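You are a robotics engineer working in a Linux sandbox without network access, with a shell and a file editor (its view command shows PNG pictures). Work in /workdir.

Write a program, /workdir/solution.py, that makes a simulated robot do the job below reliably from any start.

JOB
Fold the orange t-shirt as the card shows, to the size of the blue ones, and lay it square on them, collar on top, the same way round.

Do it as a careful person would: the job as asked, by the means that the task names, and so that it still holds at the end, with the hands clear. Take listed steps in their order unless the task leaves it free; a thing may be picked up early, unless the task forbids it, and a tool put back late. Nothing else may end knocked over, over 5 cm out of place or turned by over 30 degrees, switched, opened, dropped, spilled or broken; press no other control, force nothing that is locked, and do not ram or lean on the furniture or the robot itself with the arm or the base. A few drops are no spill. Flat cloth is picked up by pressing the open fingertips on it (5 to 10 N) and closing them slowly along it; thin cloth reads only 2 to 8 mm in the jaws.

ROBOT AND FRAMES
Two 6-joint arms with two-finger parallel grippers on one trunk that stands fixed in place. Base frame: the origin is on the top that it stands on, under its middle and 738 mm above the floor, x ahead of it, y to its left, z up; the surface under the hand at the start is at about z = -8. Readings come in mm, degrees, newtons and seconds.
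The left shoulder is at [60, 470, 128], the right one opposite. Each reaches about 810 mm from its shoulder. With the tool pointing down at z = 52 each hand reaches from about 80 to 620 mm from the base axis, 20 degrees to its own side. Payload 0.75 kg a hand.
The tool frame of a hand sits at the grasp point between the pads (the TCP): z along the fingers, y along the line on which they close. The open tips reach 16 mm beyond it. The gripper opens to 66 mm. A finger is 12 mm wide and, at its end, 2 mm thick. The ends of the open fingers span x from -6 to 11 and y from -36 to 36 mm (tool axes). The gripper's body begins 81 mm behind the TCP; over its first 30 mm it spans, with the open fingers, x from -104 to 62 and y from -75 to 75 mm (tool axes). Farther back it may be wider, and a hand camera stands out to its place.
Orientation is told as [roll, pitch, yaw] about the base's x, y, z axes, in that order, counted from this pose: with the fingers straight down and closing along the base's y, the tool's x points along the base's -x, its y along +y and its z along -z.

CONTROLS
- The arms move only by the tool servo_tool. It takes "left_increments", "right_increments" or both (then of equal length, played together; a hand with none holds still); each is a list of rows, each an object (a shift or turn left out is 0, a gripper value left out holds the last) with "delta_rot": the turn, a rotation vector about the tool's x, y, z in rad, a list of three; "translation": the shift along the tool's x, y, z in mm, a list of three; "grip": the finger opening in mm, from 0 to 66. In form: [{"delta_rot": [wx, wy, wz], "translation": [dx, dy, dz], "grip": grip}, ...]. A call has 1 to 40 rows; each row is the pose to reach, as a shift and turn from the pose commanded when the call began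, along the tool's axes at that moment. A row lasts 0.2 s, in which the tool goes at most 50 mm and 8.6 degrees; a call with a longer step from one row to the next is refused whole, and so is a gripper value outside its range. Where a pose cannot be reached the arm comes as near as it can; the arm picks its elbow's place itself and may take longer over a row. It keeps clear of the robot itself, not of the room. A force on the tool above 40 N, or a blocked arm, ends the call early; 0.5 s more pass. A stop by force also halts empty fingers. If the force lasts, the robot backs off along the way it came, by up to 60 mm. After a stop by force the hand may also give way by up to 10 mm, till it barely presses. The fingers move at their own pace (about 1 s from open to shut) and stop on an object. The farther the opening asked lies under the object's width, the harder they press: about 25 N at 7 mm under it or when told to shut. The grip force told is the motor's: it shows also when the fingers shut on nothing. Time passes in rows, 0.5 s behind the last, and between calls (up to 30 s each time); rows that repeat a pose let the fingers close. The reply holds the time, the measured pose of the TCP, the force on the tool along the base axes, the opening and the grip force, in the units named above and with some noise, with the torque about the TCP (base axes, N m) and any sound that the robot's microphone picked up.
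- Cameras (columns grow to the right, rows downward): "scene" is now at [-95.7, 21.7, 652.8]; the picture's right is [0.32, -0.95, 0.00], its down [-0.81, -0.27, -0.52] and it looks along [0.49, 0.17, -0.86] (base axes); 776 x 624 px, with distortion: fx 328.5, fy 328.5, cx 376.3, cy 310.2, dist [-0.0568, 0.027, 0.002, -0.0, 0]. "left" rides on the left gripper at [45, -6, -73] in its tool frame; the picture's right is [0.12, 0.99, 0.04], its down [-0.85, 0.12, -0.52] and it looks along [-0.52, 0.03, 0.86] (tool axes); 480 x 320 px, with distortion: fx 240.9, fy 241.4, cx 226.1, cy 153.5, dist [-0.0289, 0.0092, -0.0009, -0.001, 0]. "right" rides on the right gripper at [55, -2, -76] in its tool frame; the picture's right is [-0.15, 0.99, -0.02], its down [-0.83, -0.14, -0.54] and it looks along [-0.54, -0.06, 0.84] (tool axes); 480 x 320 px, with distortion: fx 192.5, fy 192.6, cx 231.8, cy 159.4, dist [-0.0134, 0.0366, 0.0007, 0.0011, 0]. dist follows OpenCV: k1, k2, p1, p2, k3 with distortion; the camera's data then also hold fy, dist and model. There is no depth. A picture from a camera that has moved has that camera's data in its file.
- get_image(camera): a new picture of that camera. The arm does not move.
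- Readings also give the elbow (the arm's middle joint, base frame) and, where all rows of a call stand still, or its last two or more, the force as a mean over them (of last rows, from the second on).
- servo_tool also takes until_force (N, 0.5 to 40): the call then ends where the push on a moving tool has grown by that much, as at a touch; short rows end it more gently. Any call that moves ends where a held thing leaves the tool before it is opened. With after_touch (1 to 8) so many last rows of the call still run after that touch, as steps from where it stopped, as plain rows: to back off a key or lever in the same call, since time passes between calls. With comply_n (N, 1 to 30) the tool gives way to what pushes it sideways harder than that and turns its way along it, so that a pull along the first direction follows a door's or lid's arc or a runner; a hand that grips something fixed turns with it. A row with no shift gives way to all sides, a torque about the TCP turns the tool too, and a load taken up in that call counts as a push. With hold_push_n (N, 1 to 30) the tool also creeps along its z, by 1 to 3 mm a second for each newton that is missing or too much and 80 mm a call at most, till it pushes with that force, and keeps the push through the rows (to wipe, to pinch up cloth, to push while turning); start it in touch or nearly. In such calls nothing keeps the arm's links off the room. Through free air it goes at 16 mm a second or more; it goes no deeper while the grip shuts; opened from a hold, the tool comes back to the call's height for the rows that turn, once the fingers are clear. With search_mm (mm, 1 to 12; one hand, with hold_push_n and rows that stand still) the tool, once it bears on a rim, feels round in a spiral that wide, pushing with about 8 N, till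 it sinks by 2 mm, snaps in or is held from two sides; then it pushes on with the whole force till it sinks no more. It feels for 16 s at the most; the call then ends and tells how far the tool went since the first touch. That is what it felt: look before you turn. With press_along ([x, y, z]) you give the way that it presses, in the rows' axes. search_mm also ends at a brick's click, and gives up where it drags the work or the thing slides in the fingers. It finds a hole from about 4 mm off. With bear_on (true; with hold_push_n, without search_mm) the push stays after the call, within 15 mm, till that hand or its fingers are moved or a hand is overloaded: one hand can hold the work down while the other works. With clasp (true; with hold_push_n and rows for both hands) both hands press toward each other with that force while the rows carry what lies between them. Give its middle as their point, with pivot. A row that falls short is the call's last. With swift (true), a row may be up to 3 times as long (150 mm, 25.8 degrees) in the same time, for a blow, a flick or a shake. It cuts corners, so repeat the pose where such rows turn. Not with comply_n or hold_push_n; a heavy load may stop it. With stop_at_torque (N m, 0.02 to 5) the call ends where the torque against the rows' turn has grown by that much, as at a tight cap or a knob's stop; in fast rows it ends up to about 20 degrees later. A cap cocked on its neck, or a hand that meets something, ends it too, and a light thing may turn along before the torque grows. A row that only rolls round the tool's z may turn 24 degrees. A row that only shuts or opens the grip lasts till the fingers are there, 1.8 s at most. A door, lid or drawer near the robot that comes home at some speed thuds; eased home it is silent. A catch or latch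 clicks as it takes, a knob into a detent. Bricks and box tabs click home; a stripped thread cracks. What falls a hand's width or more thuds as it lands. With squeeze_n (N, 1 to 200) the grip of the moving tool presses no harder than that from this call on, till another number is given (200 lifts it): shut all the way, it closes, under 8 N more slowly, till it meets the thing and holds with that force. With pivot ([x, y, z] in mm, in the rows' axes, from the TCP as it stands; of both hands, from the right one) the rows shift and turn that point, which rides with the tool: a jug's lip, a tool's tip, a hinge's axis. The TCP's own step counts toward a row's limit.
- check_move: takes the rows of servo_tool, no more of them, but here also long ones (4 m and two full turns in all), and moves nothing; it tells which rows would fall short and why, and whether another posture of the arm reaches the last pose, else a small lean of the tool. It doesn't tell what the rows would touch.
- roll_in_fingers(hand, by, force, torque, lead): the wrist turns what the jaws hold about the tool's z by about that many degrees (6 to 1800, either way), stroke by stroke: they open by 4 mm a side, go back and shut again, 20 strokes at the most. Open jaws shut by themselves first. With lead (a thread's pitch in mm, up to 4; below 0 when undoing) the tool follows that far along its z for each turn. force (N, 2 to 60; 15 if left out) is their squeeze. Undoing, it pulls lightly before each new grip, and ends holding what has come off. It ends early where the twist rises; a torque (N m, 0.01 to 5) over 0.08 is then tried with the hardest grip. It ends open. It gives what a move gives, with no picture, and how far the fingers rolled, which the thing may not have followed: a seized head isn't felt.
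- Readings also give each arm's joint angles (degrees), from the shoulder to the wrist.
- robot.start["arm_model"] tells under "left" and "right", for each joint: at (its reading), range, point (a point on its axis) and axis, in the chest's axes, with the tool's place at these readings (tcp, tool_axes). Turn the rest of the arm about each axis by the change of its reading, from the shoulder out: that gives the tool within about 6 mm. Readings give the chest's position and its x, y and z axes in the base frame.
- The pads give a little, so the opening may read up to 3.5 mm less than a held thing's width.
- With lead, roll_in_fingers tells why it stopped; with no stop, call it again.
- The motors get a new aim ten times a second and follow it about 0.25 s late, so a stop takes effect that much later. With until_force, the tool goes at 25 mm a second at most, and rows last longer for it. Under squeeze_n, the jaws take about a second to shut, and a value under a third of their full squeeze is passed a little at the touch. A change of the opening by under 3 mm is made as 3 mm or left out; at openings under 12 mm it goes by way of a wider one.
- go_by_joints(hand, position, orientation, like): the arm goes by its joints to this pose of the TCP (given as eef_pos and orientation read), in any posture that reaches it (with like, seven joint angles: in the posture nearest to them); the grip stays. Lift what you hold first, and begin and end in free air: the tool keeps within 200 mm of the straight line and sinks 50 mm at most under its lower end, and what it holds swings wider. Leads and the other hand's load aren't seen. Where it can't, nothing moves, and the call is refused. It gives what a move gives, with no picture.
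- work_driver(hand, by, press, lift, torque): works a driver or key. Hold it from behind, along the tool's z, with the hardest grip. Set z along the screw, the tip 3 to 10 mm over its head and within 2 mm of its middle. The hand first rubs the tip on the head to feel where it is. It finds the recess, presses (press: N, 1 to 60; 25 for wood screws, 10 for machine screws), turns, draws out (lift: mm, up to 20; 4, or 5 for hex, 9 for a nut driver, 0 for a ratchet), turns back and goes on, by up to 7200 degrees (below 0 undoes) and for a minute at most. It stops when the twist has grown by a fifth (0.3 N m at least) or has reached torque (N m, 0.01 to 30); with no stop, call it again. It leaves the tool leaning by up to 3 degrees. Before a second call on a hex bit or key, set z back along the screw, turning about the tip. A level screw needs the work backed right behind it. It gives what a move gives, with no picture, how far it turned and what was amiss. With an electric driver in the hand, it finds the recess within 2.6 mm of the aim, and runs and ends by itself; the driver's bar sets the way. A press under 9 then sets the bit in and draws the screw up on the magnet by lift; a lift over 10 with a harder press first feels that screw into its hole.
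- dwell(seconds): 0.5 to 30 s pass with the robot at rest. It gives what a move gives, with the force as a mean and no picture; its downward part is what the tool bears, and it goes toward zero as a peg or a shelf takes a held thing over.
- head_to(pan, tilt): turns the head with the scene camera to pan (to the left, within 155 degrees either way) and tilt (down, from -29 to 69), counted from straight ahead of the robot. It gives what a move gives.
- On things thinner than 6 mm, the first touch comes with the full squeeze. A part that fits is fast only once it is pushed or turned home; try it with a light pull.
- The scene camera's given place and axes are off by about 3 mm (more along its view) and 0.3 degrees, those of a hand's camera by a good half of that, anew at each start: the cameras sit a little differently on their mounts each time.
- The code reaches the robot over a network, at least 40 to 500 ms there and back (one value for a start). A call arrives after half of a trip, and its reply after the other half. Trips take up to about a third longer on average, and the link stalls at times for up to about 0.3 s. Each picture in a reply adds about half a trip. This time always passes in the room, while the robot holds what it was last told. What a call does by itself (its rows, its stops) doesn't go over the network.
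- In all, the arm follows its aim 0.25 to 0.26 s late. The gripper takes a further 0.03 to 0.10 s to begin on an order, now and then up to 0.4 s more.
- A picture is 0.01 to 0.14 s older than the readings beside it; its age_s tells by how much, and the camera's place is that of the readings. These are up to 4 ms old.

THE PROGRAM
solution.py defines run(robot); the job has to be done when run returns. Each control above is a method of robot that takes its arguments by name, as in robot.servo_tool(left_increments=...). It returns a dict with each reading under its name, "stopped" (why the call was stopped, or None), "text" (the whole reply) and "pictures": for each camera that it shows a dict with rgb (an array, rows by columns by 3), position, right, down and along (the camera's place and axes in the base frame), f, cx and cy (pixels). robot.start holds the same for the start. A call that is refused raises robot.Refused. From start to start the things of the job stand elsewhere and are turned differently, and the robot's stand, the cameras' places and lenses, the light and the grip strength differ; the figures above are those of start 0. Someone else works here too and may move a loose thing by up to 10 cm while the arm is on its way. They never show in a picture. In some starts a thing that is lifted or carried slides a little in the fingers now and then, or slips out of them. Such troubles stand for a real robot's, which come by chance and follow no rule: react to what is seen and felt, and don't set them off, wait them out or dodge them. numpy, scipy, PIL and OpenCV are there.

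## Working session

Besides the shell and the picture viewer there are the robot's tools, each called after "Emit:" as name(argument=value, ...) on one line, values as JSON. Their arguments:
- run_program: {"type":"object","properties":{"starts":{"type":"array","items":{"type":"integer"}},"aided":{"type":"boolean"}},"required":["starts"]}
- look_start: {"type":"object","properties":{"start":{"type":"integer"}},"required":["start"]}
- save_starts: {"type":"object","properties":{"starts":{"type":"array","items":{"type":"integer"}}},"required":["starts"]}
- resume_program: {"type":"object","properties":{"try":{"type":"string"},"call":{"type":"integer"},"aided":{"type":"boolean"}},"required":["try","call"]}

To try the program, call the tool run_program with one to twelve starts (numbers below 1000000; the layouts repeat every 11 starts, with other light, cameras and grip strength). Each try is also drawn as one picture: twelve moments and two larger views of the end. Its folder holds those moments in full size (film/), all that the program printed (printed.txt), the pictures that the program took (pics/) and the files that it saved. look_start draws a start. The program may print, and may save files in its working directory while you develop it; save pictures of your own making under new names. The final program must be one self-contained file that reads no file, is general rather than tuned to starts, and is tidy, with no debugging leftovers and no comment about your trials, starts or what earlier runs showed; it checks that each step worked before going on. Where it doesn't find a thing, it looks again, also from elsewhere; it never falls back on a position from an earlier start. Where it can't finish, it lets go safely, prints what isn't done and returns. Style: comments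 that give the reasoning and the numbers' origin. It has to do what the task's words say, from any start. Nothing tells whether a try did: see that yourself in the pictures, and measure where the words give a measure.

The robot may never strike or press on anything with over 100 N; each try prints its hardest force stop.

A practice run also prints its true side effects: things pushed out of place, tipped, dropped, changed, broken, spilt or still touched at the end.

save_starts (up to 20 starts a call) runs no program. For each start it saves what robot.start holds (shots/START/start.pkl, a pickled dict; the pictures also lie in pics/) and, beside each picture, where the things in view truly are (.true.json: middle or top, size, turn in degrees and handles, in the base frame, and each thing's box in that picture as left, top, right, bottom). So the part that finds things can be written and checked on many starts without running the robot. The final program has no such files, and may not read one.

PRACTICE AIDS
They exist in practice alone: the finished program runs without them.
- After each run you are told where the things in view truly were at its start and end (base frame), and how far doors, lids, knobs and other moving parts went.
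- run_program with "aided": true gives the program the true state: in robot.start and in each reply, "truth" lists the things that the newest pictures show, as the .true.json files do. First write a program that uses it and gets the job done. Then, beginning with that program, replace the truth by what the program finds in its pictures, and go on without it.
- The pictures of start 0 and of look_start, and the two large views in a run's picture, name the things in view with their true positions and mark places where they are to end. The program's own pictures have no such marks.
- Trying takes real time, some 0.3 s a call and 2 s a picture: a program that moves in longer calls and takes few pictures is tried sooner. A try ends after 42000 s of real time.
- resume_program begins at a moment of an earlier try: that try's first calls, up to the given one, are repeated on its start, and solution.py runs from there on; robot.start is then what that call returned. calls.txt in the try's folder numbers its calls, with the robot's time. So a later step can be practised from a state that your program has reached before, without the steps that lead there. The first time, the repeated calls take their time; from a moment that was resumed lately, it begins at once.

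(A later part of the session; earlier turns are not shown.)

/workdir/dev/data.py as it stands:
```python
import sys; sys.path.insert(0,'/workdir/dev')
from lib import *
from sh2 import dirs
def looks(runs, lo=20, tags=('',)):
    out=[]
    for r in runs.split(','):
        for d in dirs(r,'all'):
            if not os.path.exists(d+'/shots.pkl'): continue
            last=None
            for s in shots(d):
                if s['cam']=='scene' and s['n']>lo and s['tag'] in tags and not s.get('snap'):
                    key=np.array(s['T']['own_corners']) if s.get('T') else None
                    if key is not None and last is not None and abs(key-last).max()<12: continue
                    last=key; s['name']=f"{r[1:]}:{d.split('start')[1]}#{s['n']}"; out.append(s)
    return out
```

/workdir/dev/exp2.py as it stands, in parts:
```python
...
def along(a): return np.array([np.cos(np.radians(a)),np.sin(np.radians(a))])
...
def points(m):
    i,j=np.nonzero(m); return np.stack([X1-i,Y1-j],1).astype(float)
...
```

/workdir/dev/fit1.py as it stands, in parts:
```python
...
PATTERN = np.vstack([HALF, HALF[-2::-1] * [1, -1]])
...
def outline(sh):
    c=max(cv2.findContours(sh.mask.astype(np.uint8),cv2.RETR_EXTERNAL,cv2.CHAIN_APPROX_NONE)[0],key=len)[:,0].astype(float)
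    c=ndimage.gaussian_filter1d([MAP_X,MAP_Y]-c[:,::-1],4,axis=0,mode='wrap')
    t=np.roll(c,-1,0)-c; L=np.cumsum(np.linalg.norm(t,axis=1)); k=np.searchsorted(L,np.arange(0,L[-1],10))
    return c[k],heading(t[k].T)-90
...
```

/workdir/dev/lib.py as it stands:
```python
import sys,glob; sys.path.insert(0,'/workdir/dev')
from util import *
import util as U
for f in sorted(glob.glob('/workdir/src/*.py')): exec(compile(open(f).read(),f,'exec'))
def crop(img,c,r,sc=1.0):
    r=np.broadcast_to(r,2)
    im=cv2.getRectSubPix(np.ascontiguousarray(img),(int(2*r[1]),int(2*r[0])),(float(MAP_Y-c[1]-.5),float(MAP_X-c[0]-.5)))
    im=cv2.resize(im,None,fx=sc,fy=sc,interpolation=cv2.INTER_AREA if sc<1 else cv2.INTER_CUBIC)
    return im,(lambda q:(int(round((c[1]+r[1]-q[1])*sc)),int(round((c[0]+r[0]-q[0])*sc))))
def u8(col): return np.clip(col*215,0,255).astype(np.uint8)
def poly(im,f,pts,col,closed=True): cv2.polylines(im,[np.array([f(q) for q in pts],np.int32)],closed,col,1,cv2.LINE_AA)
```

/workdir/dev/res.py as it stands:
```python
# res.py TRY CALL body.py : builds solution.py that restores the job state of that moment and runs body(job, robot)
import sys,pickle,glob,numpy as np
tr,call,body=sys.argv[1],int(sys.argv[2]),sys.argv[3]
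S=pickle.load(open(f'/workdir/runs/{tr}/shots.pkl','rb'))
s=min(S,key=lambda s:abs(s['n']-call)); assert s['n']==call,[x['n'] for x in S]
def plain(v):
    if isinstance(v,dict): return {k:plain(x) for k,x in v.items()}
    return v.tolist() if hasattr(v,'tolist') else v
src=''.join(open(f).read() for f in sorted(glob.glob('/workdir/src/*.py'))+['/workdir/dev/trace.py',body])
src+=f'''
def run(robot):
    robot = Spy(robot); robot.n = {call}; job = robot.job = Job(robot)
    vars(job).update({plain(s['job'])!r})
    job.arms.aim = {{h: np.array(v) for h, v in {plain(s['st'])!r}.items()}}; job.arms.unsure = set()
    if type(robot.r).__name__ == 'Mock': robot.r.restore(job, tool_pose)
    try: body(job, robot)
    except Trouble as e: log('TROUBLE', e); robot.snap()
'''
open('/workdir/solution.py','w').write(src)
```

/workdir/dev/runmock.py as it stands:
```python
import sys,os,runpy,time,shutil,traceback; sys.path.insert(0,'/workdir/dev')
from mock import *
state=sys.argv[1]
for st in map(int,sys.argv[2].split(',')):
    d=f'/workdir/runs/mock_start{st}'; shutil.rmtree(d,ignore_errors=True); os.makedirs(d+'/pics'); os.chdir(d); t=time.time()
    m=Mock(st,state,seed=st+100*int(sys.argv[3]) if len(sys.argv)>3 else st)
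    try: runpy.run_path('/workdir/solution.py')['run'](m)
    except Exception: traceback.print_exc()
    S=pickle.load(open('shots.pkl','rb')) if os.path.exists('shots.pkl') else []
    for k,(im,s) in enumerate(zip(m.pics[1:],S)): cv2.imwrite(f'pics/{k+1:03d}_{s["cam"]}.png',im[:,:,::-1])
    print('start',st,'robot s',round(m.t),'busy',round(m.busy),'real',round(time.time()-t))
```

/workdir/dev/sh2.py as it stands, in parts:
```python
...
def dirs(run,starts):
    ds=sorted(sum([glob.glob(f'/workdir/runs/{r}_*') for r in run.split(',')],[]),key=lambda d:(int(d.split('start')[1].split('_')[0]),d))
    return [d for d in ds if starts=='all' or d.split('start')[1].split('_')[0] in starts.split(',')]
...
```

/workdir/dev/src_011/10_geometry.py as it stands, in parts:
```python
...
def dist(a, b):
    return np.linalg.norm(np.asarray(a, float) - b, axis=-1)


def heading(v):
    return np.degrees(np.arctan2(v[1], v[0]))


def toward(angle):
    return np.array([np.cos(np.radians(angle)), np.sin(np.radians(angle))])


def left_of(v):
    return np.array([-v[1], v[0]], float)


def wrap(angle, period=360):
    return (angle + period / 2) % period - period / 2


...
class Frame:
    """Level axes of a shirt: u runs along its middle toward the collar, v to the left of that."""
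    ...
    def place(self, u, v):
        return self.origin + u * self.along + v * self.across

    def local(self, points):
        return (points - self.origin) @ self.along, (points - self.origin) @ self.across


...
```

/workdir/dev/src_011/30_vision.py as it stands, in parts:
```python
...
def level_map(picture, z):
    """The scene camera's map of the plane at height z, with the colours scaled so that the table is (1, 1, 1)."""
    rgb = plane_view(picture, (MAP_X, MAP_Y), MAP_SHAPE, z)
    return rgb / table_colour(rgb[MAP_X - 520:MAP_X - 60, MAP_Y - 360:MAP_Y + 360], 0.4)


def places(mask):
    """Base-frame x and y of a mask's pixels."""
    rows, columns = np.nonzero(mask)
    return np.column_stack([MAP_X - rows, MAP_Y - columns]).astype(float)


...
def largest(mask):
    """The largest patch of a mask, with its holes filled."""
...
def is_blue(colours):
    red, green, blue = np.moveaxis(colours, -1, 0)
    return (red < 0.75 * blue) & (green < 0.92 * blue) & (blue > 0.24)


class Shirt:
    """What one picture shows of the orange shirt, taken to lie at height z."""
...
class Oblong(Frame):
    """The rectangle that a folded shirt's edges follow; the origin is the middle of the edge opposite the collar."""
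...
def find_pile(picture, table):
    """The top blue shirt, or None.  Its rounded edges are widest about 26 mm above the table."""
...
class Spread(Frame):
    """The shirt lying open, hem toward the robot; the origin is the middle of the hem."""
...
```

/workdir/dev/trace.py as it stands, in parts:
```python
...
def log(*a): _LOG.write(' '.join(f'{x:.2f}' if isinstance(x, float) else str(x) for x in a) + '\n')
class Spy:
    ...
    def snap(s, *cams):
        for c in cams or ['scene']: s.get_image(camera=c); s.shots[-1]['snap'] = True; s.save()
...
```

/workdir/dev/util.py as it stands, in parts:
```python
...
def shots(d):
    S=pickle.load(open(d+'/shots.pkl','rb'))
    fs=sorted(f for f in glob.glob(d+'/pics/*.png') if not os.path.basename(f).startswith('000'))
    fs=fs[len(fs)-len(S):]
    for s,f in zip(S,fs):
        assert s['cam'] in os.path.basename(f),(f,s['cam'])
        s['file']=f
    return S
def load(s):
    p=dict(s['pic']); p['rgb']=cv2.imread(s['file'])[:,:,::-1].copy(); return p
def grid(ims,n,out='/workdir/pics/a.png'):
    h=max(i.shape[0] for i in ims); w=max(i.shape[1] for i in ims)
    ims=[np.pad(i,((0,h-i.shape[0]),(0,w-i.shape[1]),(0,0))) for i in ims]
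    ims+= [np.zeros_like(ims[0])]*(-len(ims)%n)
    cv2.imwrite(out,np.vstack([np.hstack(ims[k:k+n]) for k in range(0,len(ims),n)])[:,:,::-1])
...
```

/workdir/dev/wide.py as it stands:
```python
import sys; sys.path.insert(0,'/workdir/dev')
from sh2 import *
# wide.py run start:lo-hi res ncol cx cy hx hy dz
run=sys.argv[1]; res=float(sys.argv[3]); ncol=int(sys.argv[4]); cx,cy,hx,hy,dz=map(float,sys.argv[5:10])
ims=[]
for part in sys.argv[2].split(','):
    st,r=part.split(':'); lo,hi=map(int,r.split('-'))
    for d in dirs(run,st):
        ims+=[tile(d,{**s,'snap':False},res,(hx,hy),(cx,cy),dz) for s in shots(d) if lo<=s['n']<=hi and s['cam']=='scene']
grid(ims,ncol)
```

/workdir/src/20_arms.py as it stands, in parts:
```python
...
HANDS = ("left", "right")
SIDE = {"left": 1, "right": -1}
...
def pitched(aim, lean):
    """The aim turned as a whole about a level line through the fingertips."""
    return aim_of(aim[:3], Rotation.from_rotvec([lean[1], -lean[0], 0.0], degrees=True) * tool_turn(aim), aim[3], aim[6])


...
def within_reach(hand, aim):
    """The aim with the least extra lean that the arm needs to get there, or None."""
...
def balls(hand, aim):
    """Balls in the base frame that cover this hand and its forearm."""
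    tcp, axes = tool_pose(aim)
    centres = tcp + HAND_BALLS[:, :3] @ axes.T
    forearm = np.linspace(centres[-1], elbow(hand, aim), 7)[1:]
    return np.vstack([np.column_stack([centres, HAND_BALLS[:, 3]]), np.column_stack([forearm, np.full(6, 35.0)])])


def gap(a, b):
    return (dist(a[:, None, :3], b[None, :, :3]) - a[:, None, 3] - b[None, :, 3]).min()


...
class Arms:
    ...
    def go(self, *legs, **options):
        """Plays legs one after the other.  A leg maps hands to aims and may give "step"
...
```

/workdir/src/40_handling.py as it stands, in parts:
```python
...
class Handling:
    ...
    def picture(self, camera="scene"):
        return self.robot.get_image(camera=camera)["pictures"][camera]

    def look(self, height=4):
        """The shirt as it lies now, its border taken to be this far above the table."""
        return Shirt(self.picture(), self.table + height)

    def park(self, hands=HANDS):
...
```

```bash
cd /workdir && cut -c1-215 runs/011_start9/log.txt | head -95
```

```text
variants dip 255 draw True side 0 hem 0 turn 0
1 t=1.3 r=1 go_by survey.jump | l [301.3 440.9 226.8 -0. -0.8 0.2 66. ] g0 F[8 0 6]
2 t=2.5 r=2 go_by survey.jump | r [ 298.4 -439.8 229.4 0. -0.3 -0.2 66. ] g0 F[1 1 4]
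3 t=4.1 r=3 head_ survey
4 t=None r=4 get_i survey.feel_table [[343, -224, -2], [316, -283, -2], [296, -349, -2], [296, -186, -2], [274, -307, 19]] open 0.2 top 88.0
5 t=7.8 r=7 servo survey.feel_table.hover | l [437.8 130.7 18.2 -41.7 -0.4 0.3 20.1] g0 F[ 2 -1 3] | r [ 439.1 -128.6 17.4 42. -0.3 -0.4 19.7] g0 F[1 1 4]
6 t=9.2 r=8 servo survey.feel_table | l [437.9 130.2 -2.4 -42. -0.3 0.3 19.9] g0 F[ 3 -3 10] | r [ 438.8 -129.9 -1.9 42.2 -0.3 -0.3 19.7] g0 F[ 4 4 13]
7 t=10.3 r=9 servo survey.feel_table | l [437.8 130. -2.4 -42.3 -0.4 0.2 19.9] g0 F[-1 2 17] | r [ 438.9 -129.8 -2. 42.3 -0.1 -0.1 19.7] g0 F[ 1 2 18]
8 t=13.4 r=12 servo survey.feel_table.park | l [301.5 439.3 226.5 -0.2 -0.5 0.2 50.5] g0 F[ 8 -2 4] | r [ 302.5 -436.7 227. 0.1 -0.6 -0.2 50.3] g0 F[7 1 4]
9 t=None r=13 get_i survey [[343, -224, -2], [316, -283, -2], [296, -349, -2], [296, -186, -2], [274, -307, 19]] open 0.2 top 88.0
10 t=None r=15 get_i draw_out [[343, -224, -2], [316, -283, -2], [296, -349, -2], [296, -186, -2], [274, -307, 19]] open 0.2 top 88.0
11 t=19.1 r=58 servo draw_out | r [ 291.3 -253.6 186.1 42.9 -1.2 -1.2 6.5] g11 F[ 2 0 -6]
12 t=23.4 r=145 servo draw_out | r [ 318.8 -305.3 44.7 42.8 -0.3 0. 6.5] g11 F[0 1 4]
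13 t=25.3 r=178 servo draw_out.let_go | r [ 316. -307.7 111.7 42.9 -1.2 -0.9 30.4] g0 F[ 2 0 -6]
14 t=27.6 r=184 servo draw_out.let_go.park | r [ 298.9 -440.7 221.7 0.2 -1.2 -0.2 50. ] g0 F[ 1 0 -6]
15 t=None r=185 get_i [[371, -64, -1], [336, -127, -1], [319, -222, -2], [251, -112, -2], [301, -275, -1]] open 0.29 top 69.0
16 t=32.1 r=188 servo lay_diagonally.pinch.hover | l [ 359.1 -70.8 25.8 -101.4 -5.2 -22.8 44.5] g0 F[ 2 -3 2]
17 t=None r=192 get_i lay_diagonally.pinch.correction
   note [ 6. 11.] [359.6 -72.2]
18 t=36.1 r=237 servo lay_diagonally.pinch | l [ 365. -56.2 1.1 -101. -6. -21.9 3.6] g27 F[ 0 0 -3]
19 t=41.3 r=321 servo lay_diagonally.pass_on | l [ 422.6 35.2 240.1 -101.2 13.3 -16.2 3.4] g27 F[-11 14 -8] | r [ 299.2 -440.4 223.2 0.2 -1.1 -0.1 50. ] g0 F[ 1 0 -4]
20 t=None r=327 get_i lay_diagonally.pass_on [[421, 44, 246], [454, 77, -1], [337, -160, -2], [355, -25, -2], [297, -160, -1]] open 0.22 top 262.0
21 t=45.9 r=383 servo pass_on.pinch.hover | r [ 332.2 -209.2 30.9 106.9 -0.4 -0.2 43.9] g0 F[0 1 4]
22 t=None r=388 get_i pass_on.pinch.correction
   note [ 0. -4.] [ 332.9 -209. ]
23 t=50.3 r=460 servo lay_diagonally.pass_on.pinch | r [ 326.5 -217. 12.1 107.2 -1.5 -1.3 4.9] g18 F[ 0 0 -7]
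24 t=53.0 r=505 servo lay_diagonally.pass_on | l [ 423.4 35.7 239.2 -101.5 13.4 -16. 50. ] g0 F[-5 7 -4] | r [ 314.9 -258.4 414.2 106.9 10. 8.4 4.8] g18 F[ -6 -4 -13]
25 t=58.6 r=596 servo lay_diagonally.pass_on | l [299.8 441.3 227.1 -0.4 -0.7 0. 50. ] g0 F[ 8 -1 5] | r [ 302.5 -262.4 242.7 107. -0.9 -0.5 4.8] g17 F[8 7 2]
26 t=None r=604 get_i lay_diagonally.pass_on [[374, -52, -1], [261, -125, -1], [305, -282, 148], [214, -206, -2], [271, -267, 209]] open 0.21 top 263.0
27 t=63.4 r=667 servo pass_on.pinch.hover | l [ 358.2 -52.8 22.9 -107.8 -5.6 -14.1 43.9] g0 F[-8 12 0]
28 t=None r=673 get_i pass_on.pinch.correction
   note [8. 9.] [360.1 -57.9]
29 t=67.4 r=728 servo lay_diagonally.pass_on.pinch | l [ 366. -48.5 6.6 -108. -5.8 -13.7 3.4] g7 F[-10 12 -2]
30 t=69.8 r=768 servo lay_diagonally | l [363.7 9.4 317.3 -90.2 15.1 -23.1 3.2] g7 F[ 0 0 -7] | r [ 360. -384.4 333.4 124.8 -0.9 -0.3 4.8] g16 F[ -8 -2 -10]
31 t=70.9 r=785 servo lay_diagonally.stretch | l [363.8 28.5 322. -90. 15.3 -23.3 3.2] g7 F[ 12 -18 12] | r [ 363.5 -402.8 331.1 124.9 -1.4 -0.3 4.8] g16 F[9 4 6]
32 t=72.0 r=803 servo lay_diagonally.stretch | l [363. 48. 321.8 -90.1 15.3 -23.5 3.2] g7 F[ 11 -16 12] | r [ 363.4 -422.6 332.2 125. -1.3 -0.3 4.8] g17 F[11 3 6]
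stretch 480.00 470.57
33 t=75.2 r=863 servo lay_diagonally | l [226.7 52.1 25.6 -90.2 0. 0.3 3.2] g7 F[0 0 3] | r [ 224.5 -422.3 25.8 124.5 -0.7 -0.1 4.8] g17 F[6 2 0]
34 t=77.1 r=898 servo lay_diagonally.let_go | l [224.8 55.3 86. -90.1 -1. 2.1 30.3] g0 F[ 2 -1 -6] | r [ 222.2 -422.1 100.9 124.8 -1.3 -0.3 29.8] g0 F[ 0 -1 -5]
35 t=81.4 r=907 servo lay_diagonally.let_go.park | l [298.3 439.6 221.3 -0.1 -1.3 0.3 50.2] g0 F[ 0 0 -6] | r [ 298. -439.9 226.1 0.4 -0.8 -0.3 49.1] g0 F[-6 0 -6]
36 t=None r=908 get_i [[197, 51, -1], [372, -118, -1], [297, -425, -2], [325, -192, -2], [231, -395, -1]] open 0.44 top 38.0
GAP 9.28 78.09
37 t=86.2 r=913 servo lay_by_corners.pinch.hover | l [ 364.6 -122.5 25.7 -99.2 -5.3 -30.6 41.1] g0 F[ 1 -3 4] | r [186.3 38.2 29. 113.1 -0.2 -0.5 40.1] g0 F[1 2 4]
38 t=None r=918 get_i lay_by_corners.pinch.correction
   note [ 8. 11.] [ 363.1 -122.3]
39 t=None r=919 get_i lay_by_corners.pinch.correction
   note [ 6. -3.] [185.9  40.4]
40 t=90.8 r=972 servo lay_by_corners.pinch | l [ 360.7 -112.1 3. -99.8 -6.5 -30.4 3.2] g27 F[-1 -1 -1] | r [189.6 34.3 6.9 113.6 -0.5 -1.9 2.7] g27 F[-1 -5 -4]
41 t=95.5 r=1046 servo lay_by_corners.lift_pair | l [346.4 32. 421.3 30.5 22.6 -34.9 3.1] g27 F[ 0 -2 -6] | r [ 339.3 -193.2 435.8 174.8 17.5 17.3 2.4] g27 F[ -8 -7 -13]
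42 t=96.6 r=1062 servo lay_by_corners.stretch | l [343.4 51.9 427.9 30.6 22.9 -35.5 3.1] g27 F[ 9 -15 15] | r [ 342.9 -207.7 434.1 175. 17.3 17.3 2.4] g26 F[ 8 10 15]
43 t=97.7 r=1076 servo lay_by_corners.stretch | l [339.6 66.7 427. 30. 22.1 -35.9 3.2] g27 F[ 10 -18 15] | r [ 339.1 -220.9 433.3 176.5 16.7 18. 2.4] g27 F[10 14 16]
stretch 313.18 287.60
44 t=100.7 r=1117 servo lay_by_corners | l [551.5 54.5 389.9 30.1 44.4 -37.8 3.1] g27 F[ 4 -6 -3] | r [ 551.4 -208.1 402.6 158.3 37.9 20.3 2.4] g27 F[-1 2 -3]
45 t=None r=1123 get_i lay_by_corners [[551, -207, 408], [547, 41, 395], [590, 78, 64], [542, -249, 84], [602, -82, 15]] open 0.19 top 426.0
46 t=105.2 r=1181 servo lay_by_corners | l [122.6 65.5 9.8 30.7 0.1 -0.4 3.1] g26 F[ 2 -5 4] | r [ 122.1 -219.8 10.7 157.9 0. 0.3 2.4] g27 F[2 4 5]
47 t=107.0 r=1207 servo lay_by_corners.let_go | l [116. 87.7 72. 30.8 -0.2 2.2 30.1] g0 F[ 0 0 -6] | r [ 116.5 -241.3 81.2 156.9 -0.3 -1.3 30.3] g0 F[ 1 -1 -5]
48 t=112.5 r=1212 servo lay_by_corners.let_go.park | l [297.3 439.5 222.9 0.1 -1. 0.2 51.2] g0 F[-3 1 -3] | r [ 297.9 -439.8 225.2 0.5 -0.8 -0.1 49.3] g0 F[-6 0 -6]
STEP hem
49 t=None r=1213 get_i [[124, -234, -1], [107, 29, -1], [415, 110, -2], [411, -225, -2], [514, -46, -1]] open 0.87 top 25.0
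spread 306.83 404.41 6.36 131892 196.16 198.83
50 t=116.7 r=1217 servo lay_by_corners.pinch.hover | l [101.3 32.1 27.3 -32. -6.8 4.8 39.1] g0 F[ 0 -2 4] | r [ 120.8 -230.5 32.9 42.9 -0.2 -0.3 40.3] g0 F[0 1 4]
51 t=None r=1217 get_i lay_by_corners.pinch.correction
   note [3. 6.] [103.   30.1]
52 t=None r=1218 get_i lay_by_corners.pinch.correction
   note [ 3. -6.] [ 120.5 -228.1]
53 t=121.7 r=1264 servo lay_by_corners.pinch | l [107.8 42.3 5.9 -31.7 -7.2 6.6 1.9] g15 F[ 0 0 -7] | r [ 122.1 -237.2 21. 43.2 -0.4 -1.2 2.2] g26 F[ 0 2 -8]
54 t=124.8 r=1314 servo lay_by_corners.lift_pair | l [342.1 52. 422.1 -35.1 22.1 -32.5 1.9] g15 F[-1 1 -6] | r [ 338.6 -213. 434.3 39.8 16.6 15.1 2.2] g25 F[ -7 -6 -12]
55 t=125.9 r=1329 servo lay_by_corners.stretch | l [341.9 68.3 427.6 -35.5 22.3 -33.4 1.9] g15 F[ 9 -15 16] | r [ 340.7 -225. 433.2 40.1 16.4 15.3 2.2] g25 F[ 9 9 16]
56 t=127.0 r=1342 servo lay_by_corners.stretch | l [338.1 80.2 426.9 -36.4 21.7 -33.8 2. ] g15 F[ 9 -16 15] | r [ 339.7 -236.1 432.3 41. 16. 15.7 2.2] g25 F[ 8 12 14]
stretch 340.00 316.35
57 t=130.0 r=1377 servo lay_by_corners | l [551.4 69.3 390.7 -36.1 45.1 -37.2 1.9] g14 F[ 3 -4 -4] | r [ 552. -223.6 401. 40.5 38.5 19.2 2.2] g25 F[ 6 4 -1]
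58 t=None r=1383 get_i lay_by_corners [[548, -224, 404], [539, 54, 395], [568, 61, 44], [538, -250, 87], [598, -109, 11]] open 0.2 top 423.0
59 t=134.5 r=1440 servo lay_by_corners | l [122. 81.2 8.2 -35.6 -0. 0.1 1.9] g14 F[ 0 -3 4] | r [ 123.6 -234.7 11. 39.9 -0.1 0. 2.2] g25 F[1 3 4]
60 t=136.3 r=1462 servo lay_by_corners.let_go | l [116.2 101.6 74.1 -35.5 -0.3 2. 29.9] g0 F[ 1 0 -6] | r [ 115.1 -255.6 78.6 39.8 -0.5 -1.2 30.3] g0 F[ 0 0 -4]
61 t=139.7 r=1465 servo lay_by_corners.let_go.park | l [299.1 439.4 223.9 -0.1 -0.9 0.1 50. ] g0 F[-7 -1 -6] | r [ 298.3 -439.2 226.9 0.3 -0.7 -0.1 51.2] g0 F[-5 -1 -5]
STEP hem
62 t=None r=1467 get_i [[121, -237, 8], [102, 55, -1], [435, 102, -2], [421, -221, -2], [519, -66, 7]] open 0.89 top 23.0
spread 306.23 417.78 1.04 135127 207.73 195.55
63 t=144.9 r=1471 servo draw_sleeves.pinch.hover | l [ 447.3 115.7 29. -120.1 -0.5 0.5 34.9] g0 F[ 2 -2 4] | r [ 466.4 -239.8 29.4 -48.1 -0.6 -0.2 36.2] g0 F[1 1 5]
64 t=None r=1471 get_i draw_sleeves.pinch.correction
   note [1. 8.] [447.6 113.2]
65 t=None r=1472 get_i draw_sleeves.pinch.correction
   note [ 3. -9.] [ 467.3 -237.8]
66 t=149.8 r=1533 servo draw_sleeves.pinch | l [ 444.6 120. 3.7 -120.2 -1.1 1. 4.4] g25 F[-10 9 -1] | r [ 465.6 -246. 0.9 -48.3 -1.5 -0.7 4.4] g22 F[-2 0 -3]
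67 t=151.1 r=1562 servo draw_sleeves | l [ 453.9 132.6 0.9 -120.4 -1.3 0.9 4.4] g25 F[ 13 -14 0] | r [ 476. -259. 3.8 -47.9 -1.2 -0.5 4.4] g22 F[-5 -1 -2]
68 t=152.9 r=1596 servo draw_sleeves.let_go | l [ 462.5 147.8 70.8 -119.9 -1.9 1.3 30.4] g0 F[ 2 -1 -6] | r [ 484.4 -272.2 72.7 -48.4 -2.3 -0.9 30.4] g0 F[ 1 1 -6]
69 t=157.6 r=1599 servo draw_sleeves.let_go.park | l [301.2 439.4 225.4 -0.5 -0.7 0.2 50.5] g0 F[ 8 -1 3] | r [ 301.1 -437.3 226.3 -0.2 -0.5 -0.2 50.3] g0 F[8 2 2]
STEP sleeves
70 t=None r=1601 get_i [[142, -240, 10], [120, 65, -1], [444, 120, -2], [437, -226, -2], [528, -75, -1]] open 0.9 top 20.0
spread 309.26 402.42 2.13 134069 217.41 203.63
STEP None
71 t=None r=1602 get_i [[142, -240, 10], [120, 65, -1], [444, 120, -2], [437, -226, -2], [528, -75, -1]] open 0.9 top 20.0
72 t=163.7 r=1606 servo fold_side.pinch.hover | l [ 450. 129.1 26.4 -125.8 -0.3 0.3 34.5] g0 F[ 2 -2 4] | r [123.2 49.6 28.8 136.2 -0.2 -0.8 35.4] g0 F[ 0 -4 2]
73 t=None r=1607 get_i fold_side.pinch.correction
   note [8. 7.] [450.8 129.3]
```

```bash
cd /workdir/dev && cat > reach2.py <<'EOF'
from lib import *
def pose(F,u,z,pitch,leans):
    s=np.sign(F.along[0]); out={}
    for h,l in zip(HANDS,leans):
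        inward=-SIDE[h]*s*F.across
        yaw=-90*SIDE[h]+wrap(heading(inward)+90*SIDE[h])
        out[h]=pitched(np.array([*F.place(u,SIDE[h]*s*68),z,yaw,*(l*inward),0]),-pitch*F.along)
    return out
def cost(c,h,leans):
    F=Frame(np.array(c)-106*toward(h),toward(h)); worst=0
    for u,z,p in ((0,240,0),(5,205,10),(75,150,25),(171,56,35),(215,60,35)):
        A=pose(F,u,z,p,leans); B={k:within_reach(k,a) for k,a in A.items()}
        if any(b is None for b in B.values()): return 99
        bl=[balls(k,b) for k,b in B.items()]
        if gap(*bl)<17 or min(map(mast_gap,bl))<22: return 99
        worst=max(worst,*(dist(A[k][4:6],B[k][4:6]) for k in HANDS))
    return worst
ys=range(240,-241,-60)
for h in (0,28,-14,180,136,-122,90):
    print('h',h,list(ys))
    for x in (360,320,280,240,200):
        print(x,' '.join(f'{cost((x,y),h,(25,25)):2.0f}' for y in ys),' | ',' '.join(f'{min(cost((x,y),h,l) for l in ((25,25),(38,11),(11,38))):2.0f}' for y in ys))
EOF
python3 reach2.py
cat > pile2.py <<'EOF'
from data import *
for r in ('010','011'):
  for d in dirs(r,'all'):
    S=[s for s in shots(d) if s['cam']=='scene' and s['tag'] in('survey','draw_out')]
    if not S: continue
    s=S[-1]; p=load(s); t=s['z']; P=find_pile(p,t)
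    m=largest(is_blue(level_map(p,t+10)))&largest(is_blue(level_map(p,t+30))); Q=Oblong(places(m),P.along)
    c=np.array(s['B']['centre'][:2]); st=int(d.split('start')[1])
    th=[x for x in json.load(open(f'/workdir/shots/{st}/pics/000_scene.true.json'))['things'] if 'blue' in x['name']]; lo=np.array(min(th,key=lambda x:x['top_z'])['centre'][:2])
    loc=lambda O,c:np.array(Frame(O.middle,O.along).local(c))
    print(d[-11:],f'top-t {s["B"]["top_z"]-t:.0f} old {P.width:.0f} {P.length:.0f} {heading(P.along):.0f}',loc(P,c),f'new {Q.width:.0f} {Q.length:.0f} {heading(Q.along):.0f}',loc(Q,c),'lower',loc(Q,lo))
EOF
python3 pile2.py
```

```text
h 0 [240, 180, 120, 60, 0, -60, -120, -180, -240]
360 99 40 28 16  6 16 28 40 99  |  72 30 16  8  6  8 16 30 72
320 48 30 18  6  0  6 18 30 48  |  48 20  6  0  0  0  6 20 48
280 38 22 10  0  0  0 10 22 38  |  26 10  0  0  0  0  0 10 26
240 30 14  2  0  0  0  2 14 30  |  16  2  0  0  0  0  0  2 16
200 22 99 99 99  0 99 99 99 22  |  10 99 99  0  0  0 99 99 10
h 28 [240, 180, 120, 60, 0, -60, -120, -180, -240]
360 99 99 64 50 40 30 22 16 32  |  99 86 60 44 34 24 16 16 18
320 99 72 54 42 30 20 10 14 30  |  99 72 48 34 24 14 10  6 16
280 99 62 46 34 22 10  0 14 28  |  99 62 38 26 14  4  0  0 16
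240 99 54 38 24 99 99 99 99 99  |  82 46 30 16 99 99 14 99 99
200 99 46 30 18 99 99 99 99 99  |  72 38 22 18 99 99 99 99 99
h -14 [240, 180, 120, 60, 0, -60, -120, -180, -240]
360 34 20  8 16 24 34 46 62 99  |  20  6  8 10 16 26 38 62 99
320 24 10  0  4 14 26 36 52 99  |  12  0  0  2  6 16 28 44 99
280 20  6  0  0  4 16 28 42 99  |   6  0  0  0  0  6 18 32 70
240 18  4 99 99  0  8 20 34 52  |  18  4  8 99  0  0 10 24 52
200 99 99 99 99 99  0 12 99 44  |  99 99 99 99  0  0  2 99 34
h 180 [240, 180, 120, 60, 0, -60, -120, -180, -240]
360 48 32 20 10  2 10 20 32 48  |  38 22 10  8  2  8 10 22 38
320 40 26 14  4  0  4 14 26 40  |  28 14  4  4  0  4  4 14 28
280 99 99 99  0  0  0 99 99 99  |  99 99 99  0  0  0 99 99 99
240 99 99 99 99 99 99 99 99 99  |  99 99 99 99 99 99 99 99 99
200 99 99 99 99 99 99 99 99 99  |  99 99 99 99 99 99 99 99 99
h 136 [240, 180, 120, 60, 0, -60, -120, -180, -240]
360 99 99 99 99 36 46 60 99 99  |  68 44 26 26 34 46 60 99 99
320 99 99 99 99 99 99 52 70 99  |  99 99 99 99 99 99 52 70 99
280 99 99 99 99 99 99 99 60 99  |  99 99 99 99 99 99 48 60 99
240 99 99 99 99 99 99 99 54 99  |  99 99 99 99 99 99 99 50 99
200 99 99 99 99 99 99 99 48 68  |  99 99 99 99 99 99 99 48 68
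h -122 [240, 180, 120, 60, 0, -60, -120, -180, -240]
360 99 99 74 56 44 36 99 99 99  |  99 99 70 56 44 36 44 62 99
320 99 99 99 99 99 99 99 99 99  |  99 99 66 50 38 99 99 99 99
280 99 99 99 99 99 99 99 99 99  |  99 76 99 99 99 99 99 99 99
240 99 99 99 99 99 99 99 99 99  |  99 99 99 99 99 99 99 99 99
200 99 99 99 99 99 99 99 99 99  |  99 99 99 99 99 99 99 99 99
h 90 [240, 180, 120, 60, 0, -60, -120, -180, -240]
360 99 99 99 99 72 99 99 99 99  |  99 99 99 92 72 99 99 99 99
320 99 99 98 99 66 99 50 99 99  |  99 99 94 74 60 99 48 99 99
280 99 99 92 74 62 52 48 70 99  |  99 99 92 74 62 52 48 70 99
240 99 99 99 99 99 99 99 99 99  |  99 99 92 74 58 46 50 68 99
200 99 99 99 99 99 99 99 99 99  |  99 99 99 99 99 99 99 99 99
/010_start0 top-t 40 old 179 214 3 [2.6 0.9] new 174 207 3 [1.6 1.5] lower [ 7.3 -3.8]
/010_start1 top-t 41 old 177 212 2 [2.9 3.2] new 172 204 2 [1.3 4.1] lower [ 8.1 -2.1]
/010_start2 top-t 41 old 178 213 -161 [12.7  0.4] new 175 201 -162 [15.3  0.4] lower [22. -5.]
/010_start3 top-t 42 old 177 213 -152 [11.6  8.4] new 176 199 -152 [14.8  8. ] lower [20.9  2.5]
/010_start4 top-t 40 old 180 214 8 [ 4.6 -1.8] new 175 209 8 [ 4.6 -1.3] lower [11.  -6.2]
/010_start5 top-t 41 old 179 216 137 [6.2 9.3] new 165 211 137 [ 7.3 12.6] lower [13.5  7.4]
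/010_start6 top-t 41 old 180 212 -176 [6.3 7.4] new 170 202 -176 [8.5 9.2] lower [14.2  3.8]
/010_start7 top-t 41 old 178 211 29 [-2.1 -0.3] new 162 208 29 [-1.5  3.7] lower [ 4.6 -1.9]
/010_start8 top-t 40 old 178 214 -13 [ 3.6 -3.8] new 176 206 -13 [ 2.6 -3.8] lower [ 8.  -9.7]
/010_start9 top-t 39 old 180 211 -124 [1.2 3.1] new 177 201 -124 [3.4 3. ] lower [ 9.6 -2.4]
010_start10 top-t 40 old 180 211 -139 [ 2.1 -2. ] new 178 193 -139 [ 6.3 -1.5] lower [13.2 -7.4]
010_start17 top-t 41 old 178 210 -176 [2.4 5.7] new 168 200 -177 [4.3 7.6] lower [10.   2.2]
/011_start0 top-t 40 old 180 214 3 [2.6 0.9] new 174 207 3 [1.7 1.6] lower [ 7.4 -3.8]
/011_start1 top-t 41 old 177 212 2 [2.9 3.2] new 172 203 2 [1.5 4.1] lower [ 8.3 -2.1]
/011_start2 top-t 42 old 178 214 -161 [12.8  0.5] new 175 201 -162 [15.7  0.5] lower [22.3 -4.9]
/011_start3 top-t 42 old 177 213 -152 [11.6  8.3] new 176 199 -152 [14.8  8. ] lower [20.9  2.5]
/011_start4 top-t 40 old 180 214 8 [ 4.6 -1.9] new 175 209 8 [ 4.6 -1.4] lower [11.  -6.3]
/011_start5 top-t 41 old 179 216 137 [6.2 9.3] new 165 211 137 [ 7.3 12.6] lower [13.5  7.4]
/011_start6 top-t 41 old 180 213 -176 [5.8 7.3] new 170 202 -176 [8.  9.2] lower [13.7  3.9]
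/011_start7 top-t 41 old 178 211 29 [-2.2 -0.4] new 162 208 29 [-1.5  3.7] lower [ 4.6 -1.9]
/011_start8 top-t 40 old 178 214 -13 [ 3.5 -4. ] new 176 206 -13 [ 2.4 -4. ] lower [ 7.9 -9.9]
/011_start9 top-t 39 old 181 211 -124 [1.2 3.1] new 177 201 -124 [3.4 3. ] lower [ 9.6 -2.5]
011_start10 top-t 40 old 179 211 -139 [ 2.  -1.9] new 177 193 -139 [ 6.1 -1.6] lower [12.9 -7.5]
011_start17 top-t 41 old 178 211 -176 [2.1 5.7] new 168 200 -177 [4.3 7.6] lower [10.   2.3]
```

```bash
cd /workdir && cat > dev/b4.py <<'EOF'
def body(job, robot):
    arms = job.arms; shirt = job.look(14); pile = job.pile = find_pile(shirt.picture, job.table)
    def pair(c, phi, z):
        return {h: np.array([*(c + SIDE[h] * 62 * toward(phi)), job.floor[h] + z, phi - 90 - 90 * SIDE[h], *(-26 * SIDE[h] * toward(phi)), 60.]) for h in HANDS}
    def stroke(c0, c1, p0, p1):
        arms.go(pair(c0, p0, 80), {**pair(c0, p0, 6), 'step': 30}, *[{**pair(c0 + k * (c1 - c0), p0 + k * (p1 - p0), 6), 'step': 25} for k in np.linspace(0, 1, 7)])
        robot.snap()
        job.park()
    stroke(shirt.points.mean(0), np.array([300, -100.]), 60, 150)
    shirt = job.look(14)
    stroke(shirt.points.mean(0), np.array([300, -170.]), 60, 150)
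    job.look(14)
    # curved push
    L = 'left'; goal = np.array([320, 130.]); turn = 50.
    way = goal - pile.middle; d = toward(heading(way) - turn / 2); n = pile.across
    through = pile.middle - left_of(d) * np.radians(turn) / np.linalg.norm(way) * 75**2
    contact = through - d * ((through - pile.middle) @ n + pile.width / 2) / (d @ n)
    log('contact', contact, pile.local(contact))
    def aim(k, back=0, z=7):
        r = contact - back * n - pile.middle
        p = pile.middle + k * way + np.linalg.norm(r) * toward(heading(r) + k * turn)
        return {L: np.array([*p, job.floor[L] + z, heading(n) + k * turn, *(25 * toward(heading(n) + k * turn)), 66.]), 'step': 30}
    arms.go({**aim(0, 22, 80), 'step': 48}, aim(0, 22), *[aim(k) for k in np.linspace(0, 1, 6)])
    robot.snap()
    arms.go(aim(1, 20), aim(1, 20, 80)); job.park()
    p = find_pile(job.picture(), job.table); log('pile', p.middle, heading(p.along), robot.B)
EOF
python3 dev/res.py 015_start6 105 dev/b4.py && python3 dev/runmock.py down 6; cut -c1-200 runs/mock_start6/log.txt | grep -v get_i
```

```text
start 6 robot s 34 busy 0 real 1
107 t=8.0 r=0 servo body.stroke | l [246.3 -69. 0.8 -30. 22.5 -13. 60. ] g0 F[0 0 4] | r [ 353.7 -131. 1.8 150. -22.5 13. 60. ] g0 F[0 0 4]
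109 t=13.0 r=0 servo body.stroke.park | l [300. 440. 230. 0. 0. 0. 50.] g0 F[0 0 4] | r [ 300. -440. 230. 0. 0. 0. 50.] g0 F[0 0 4]
111 t=19.8 r=0 servo body.stroke | l [ 246.3 -139. 0.8 -30. 22.5 -13. 60. ] g0 F[0 0 4] | r [ 353.7 -201. 1.8 150. -22.5 13. 60. ] g0 F[0 0 4]
113 t=24.8 r=0 servo body.stroke.park | l [300. 440. 230. 0. 0. 0. 50.] g0 F[0 0 4] | r [ 300. -440. 230. 0. 0. 0. 50.] g0 F[0 0 4]
contact [301.6 476.3] (np.float64(101.67382379810961), np.float64(-89.53926841859159))
115 t=31.0 r=1 servo body | l [257.8 195.5 1.8 -39. 19.4 -15.7 66. ] g0 F[0 0 4]
117 t=32.4 r=1 servo body | l [242.3 208.1 74.8 -39. 19.4 -15.7 66. ] g0 F[0 0 4]
118 t=34.2 r=1 servo body.park | l [300. 440. 230. 0. -0. -0. 50.] g0 F[0 0 4] | r [ 300. -440. 230. 0. 0. 0. 50.] g0 F[0 0 4]
pile [291.4 386.6] -178.98 {'name': 'folded blue t-shirt', 'centre': [293.0, 385.0, 25.0], 'corners': [[208.0, 289.0, 32.0], [410.0, 321.0, 26.0], [405.0, 461.0, 26.0], [201.0, 475.0, 32.0]], 'top_z':
```

Emit:
resume_program(try="015_start6", call=105, aided=true)

```text
start 6: the program ran to its end; ended at 215 s after 11 calls; force stops 1, the hardest at 41 N; side effects: cp pile was pushed out of place; cp pile was pushed out of place; cp pile is still touched; cp pile is still touched; picture: runs/025_start6/film.png
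truly, at the start (base frame, mm): orange t-shirt middle [270.0, 3.0, 24.0], its own corners (two of the hem, then the upper outer ends) [[277.0, 54.0, -3.0], [289.0, -11.0, -4.0], [312.0, -75.0, -3.0], [217.0, 57.0, -3.0]], the middle of its top edge [270.0, -54.0, 17.0], 20% lying open; folded blue t-shirt middle [293.0, 385.0, 25.0]; folded blue t-shirt middle [287.0, 390.0, 5.0]
truly, at the end (base frame, mm): orange t-shirt middle [300.0, -170.0, 8.0], its own corners (two of the hem, then the upper outer ends) [[203.0, -112.0, 14.0], [209.0, -188.0, 6.0], [250.0, -221.0, 7.0], [274.0, -197.0, 17.0]], the middle of its top edge [194.0, -149.0, -2.0], 25% lying open; folded blue t-shirt middle [300.0, 230.0, 5.0]; folded blue t-shirt middle [309.0, 229.0, 25.0]
```

```bash
cd /workdir && cut -c1-260 runs/025_start6/log.txt; python3 dev/wide.py 025 6:100-150 1.3 3 320 100 190 400 20
```

```text
106 t=None r=1 get_i body [[440, -43, 21], [424, 30, 8], [375, 58, 7], [360, 30, 14], [446, 0, -3]] open 0.26 top 40.0
107 t=191.8 r=69 servo body.stroke | l [262.5 -64.7 7.6 -30.2 23.5 -13.3 59.1] g2 F[ 0 12 12] | r [ 346.9 -125.3 5.3 149.6 -23.5 13.5 59.6] g0 F[-9 -4 12]
108 t=None r=73 get_i body.stroke [[348, 3, 16], [274, -13, 2], [243, -58, 4], [270, -76, 12], [304, 9, -2]] open 0.24 top 35.0
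109 t=197.1 r=97 servo body.stroke.park | l [297.1 439.2 226.5 -0. -0.8 0. 49.8] g0 F[-5 1 -7] | r [ 301.3 -438.7 226.7 0.7 -0.6 -0. 50.9] g0 F[8 2 3]
110 t=None r=98 get_i body [[345, 2, 16], [266, -11, 7], [238, -57, 6], [267, -75, 14], [302, 9, -3]] open 0.25 top 33.0
111 t=204.2 r=161 servo body.stroke | l [ 262.9 -133.9 5.7 -30.1 23.2 -12.9 59.1] g1 F[-1 16 11] | r [ 345.6 -195.3 5.3 148. -23.4 13.6 60. ] g0 F[-11 -5 12]
112 t=None r=164 get_i body.stroke [[211, -110, 16], [211, -187, 6], [251, -220, 8], [275, -195, 18], [196, -147, -3]] open 0.24 top 39.0
113 t=209.5 r=190 servo body.stroke.park | l [297.2 438.7 224.2 -0.1 -0.8 0. 49.8] g0 F[-3 0 -6] | r [ 301.6 -438.1 226.3 0.5 -0.8 0.2 50.9] g0 F[8 0 3]
114 t=None r=191 get_i body [[203, -112, 14], [209, -188, 6], [250, -221, 7], [274, -197, 17], [194, -149, -2]] open 0.25 top 35.0
contact [312.3 483.4] (np.float64(87.07231840721435), np.float64(-89.7607136631583))
115 t=215.2 r=203 servo body | l [279.5 313.3 -1.4 -47.2 15.1 -18. 64.8] g0 F[ 1 -2 -2]
   TEXT ['stopped in row 24 (left hand): the force on the tool passed its limit at 41 N (the readings are from after the stop); the commanded pose is now the measured one']
TROUBLE stopped in row 24 (left hand): the force on the tool passed its limit at 41 N (the readings are from after the stop); the commanded pose is now the measured one
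116 t=None r=205 get_i [[203, -112, 14], [209, -188, 6], [250, -221, 7], [274, -197, 17], [194, -149, -2]] open 0.25 top 35.0
```

View /workdir/pics/a.png

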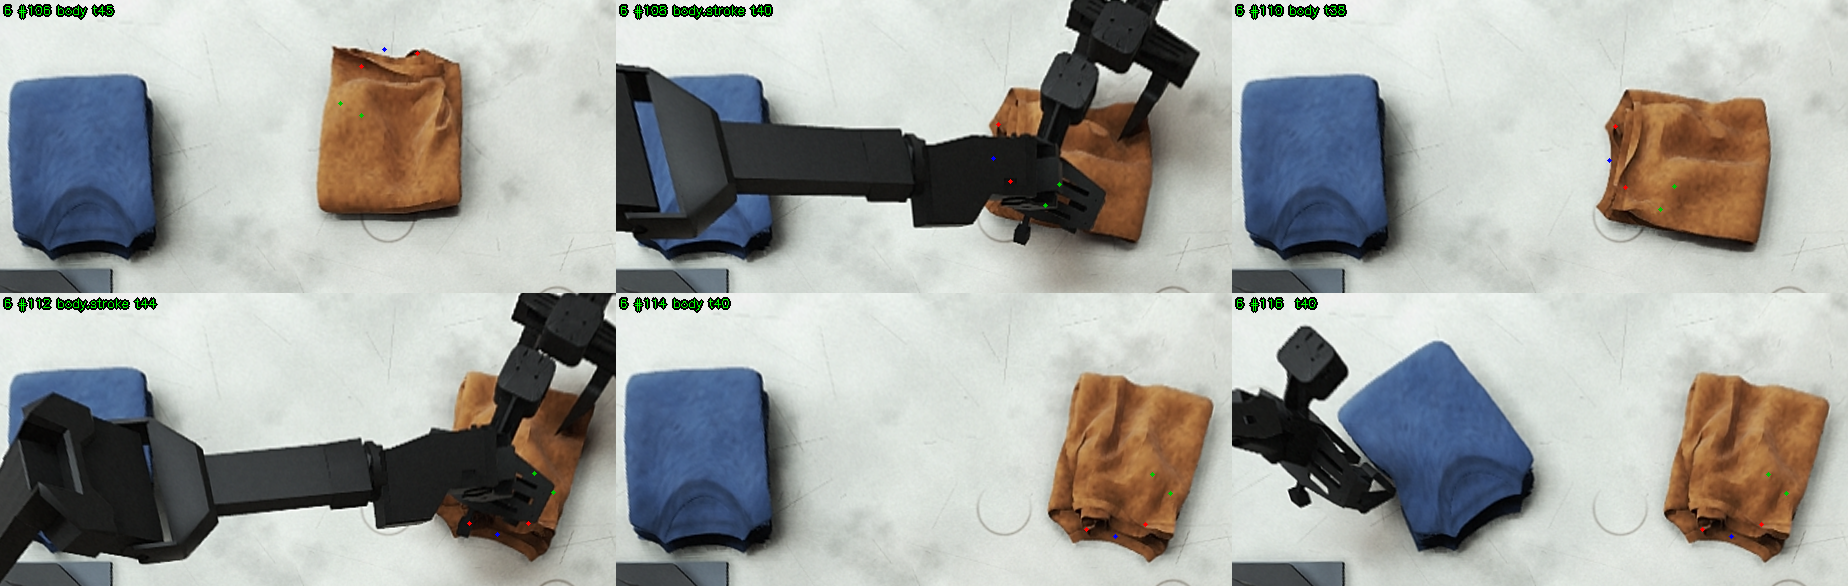

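```bash
cd /workdir/dev && cat > fit2.py <<'EOF'
from fit1 import *
D=[]
for s in looks('010,011,014,015'):
    sh=Shirt(load(s),s['z']+4)
    if sh.area>126000:
        try: sp=Spread(sh)
        except Exception: continue
        if abs(heading(sp.along))>12 or abs(s['T']['own_corners'][0][0]-s['T']['own_corners'][1][0])>50 or s['T']['own_corners'][0][0]>200: continue
        D.append((s,sh,sp)); print(s['name'],sh.area//1000,f'{sp.width:.0f} {sp.length:.0f}',np.array(sp.local(np.array(s['T']['neck'][:2]))),np.array(list(sp.sleeves.values())),s['T']['lies_open'],s['T']['top_z']-s['z']//1)
im=np.full((1000,1040,3),255,np.uint8); f=lambda u,v:(int(520-2*v),int(930-2*u))
for s,sh,sp in D:
    P,N=outline(sh); cv2.polylines(im,[np.array([f(*sp.local(p)) for p in P])],True,(150,150,150),1,cv2.LINE_AA)
cv2.polylines(im,[np.array([f(*p) for p in PATTERN])],True,(255,0,0),2); grid([im],1)
EOF
python3 fit2.py
```

```text
10:0#68 137 307 425 [413.    8.1] [198.1 214. ] 0.89 30.0
10:0#79 137 315 425 [420.6  -3.3] [190.5 185.5] 0.9 31.0
10:2#47 131 285 428 [410.6  25.3] [226.7 187.8] 0.84 42.0
10:2#58 141 311 421 [407.6  -0.2] [239.7 205.4] 0.93 26.0
10:3#58 141 311 424 [424.6 -10. ] [246.6 183.3] 0.93 31.0
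10:3#69 130 316 420 [419.3 -11.8] [164.3 164.1] 0.86 25.0
10:4#59 139 310 433 [421.4  -2.6] [188.2 212.4] 0.9 34.0
10:4#70 139 310 423 [418.8  -9. ] [187.6 221.3] 0.91 30.0
10:6#47 135 302 411 [409.3   3.6] [237.9 185.4] 0.88 30.0
10:6#58 136 314 415 [412.2  -0.9] [169.8 217.9] 0.89 25.0
10:7#58 127 306 395 [392.2 -10.8] [193.6 194.2] 0.84 38.0
10:7#69 134 312 418 [416.5  -9.1] [195.2 183.4] 0.89 29.0
10:10#58 132 314 414 [414.1 -10.3] [190.2 193.8] 0.88 28.0
10:17#47 141 308 421 [422.4   8.4] [218.3 227.5] 0.92 24.0
10:17#58 138 323 416 [416.6  -2.4] [199.7 218.7] 0.92 23.0
11:2#93 135 293 430 [417.6  -0.1] [221.1 205.5] 0.87 32.0
11:3#64 129 311 428 [419.  -30.5] [164.1 191.7] 0.84 28.0
11:3#77 131 317 424 [419.1 -35.7] [163.2 201.4] 0.86 31.0
11:3#96 128 308 428 [418.4 -37.3] [161.  187.4] 0.84 33.0
11:4#61 128 311 398 [391.7 -25.5] [175.8 235.3] 0.83 36.0
11:6#61 142 320 414 [411.    3.6] [206.3 245.4] 0.92 33.0
11:7#73 129 310 400 [396.2  -3.4] [193.3 223.1] 0.86 34.0
11:7#95 129 301 414 [409.5  -3.9] [199.8 184.2] 0.86 33.0
11:7#108 135 312 425 [417.8 -20. ] [180.8 203.1] 0.89 29.0
11:7#116 132 315 413 [408.3 -18. ] [192.1 193.6] 0.88 32.0
11:9#49 131 307 404 [413.3   0. ] [196.2 198.8] 0.87 28.0
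11:9#62 135 306 418 [417.1  13.1] [207.7 195.5] 0.89 26.0
11:9#70 134 309 402 [410.3  -2.9] [217.4 203.6] 0.9 23.0
11:17#94 136 304 414 [417.5  -4.5] [229.7 209.4] 0.9 33.0
11:17#122 130 292 405 [405.7   5.1] [204.7 229. ] 0.86 31.0
```

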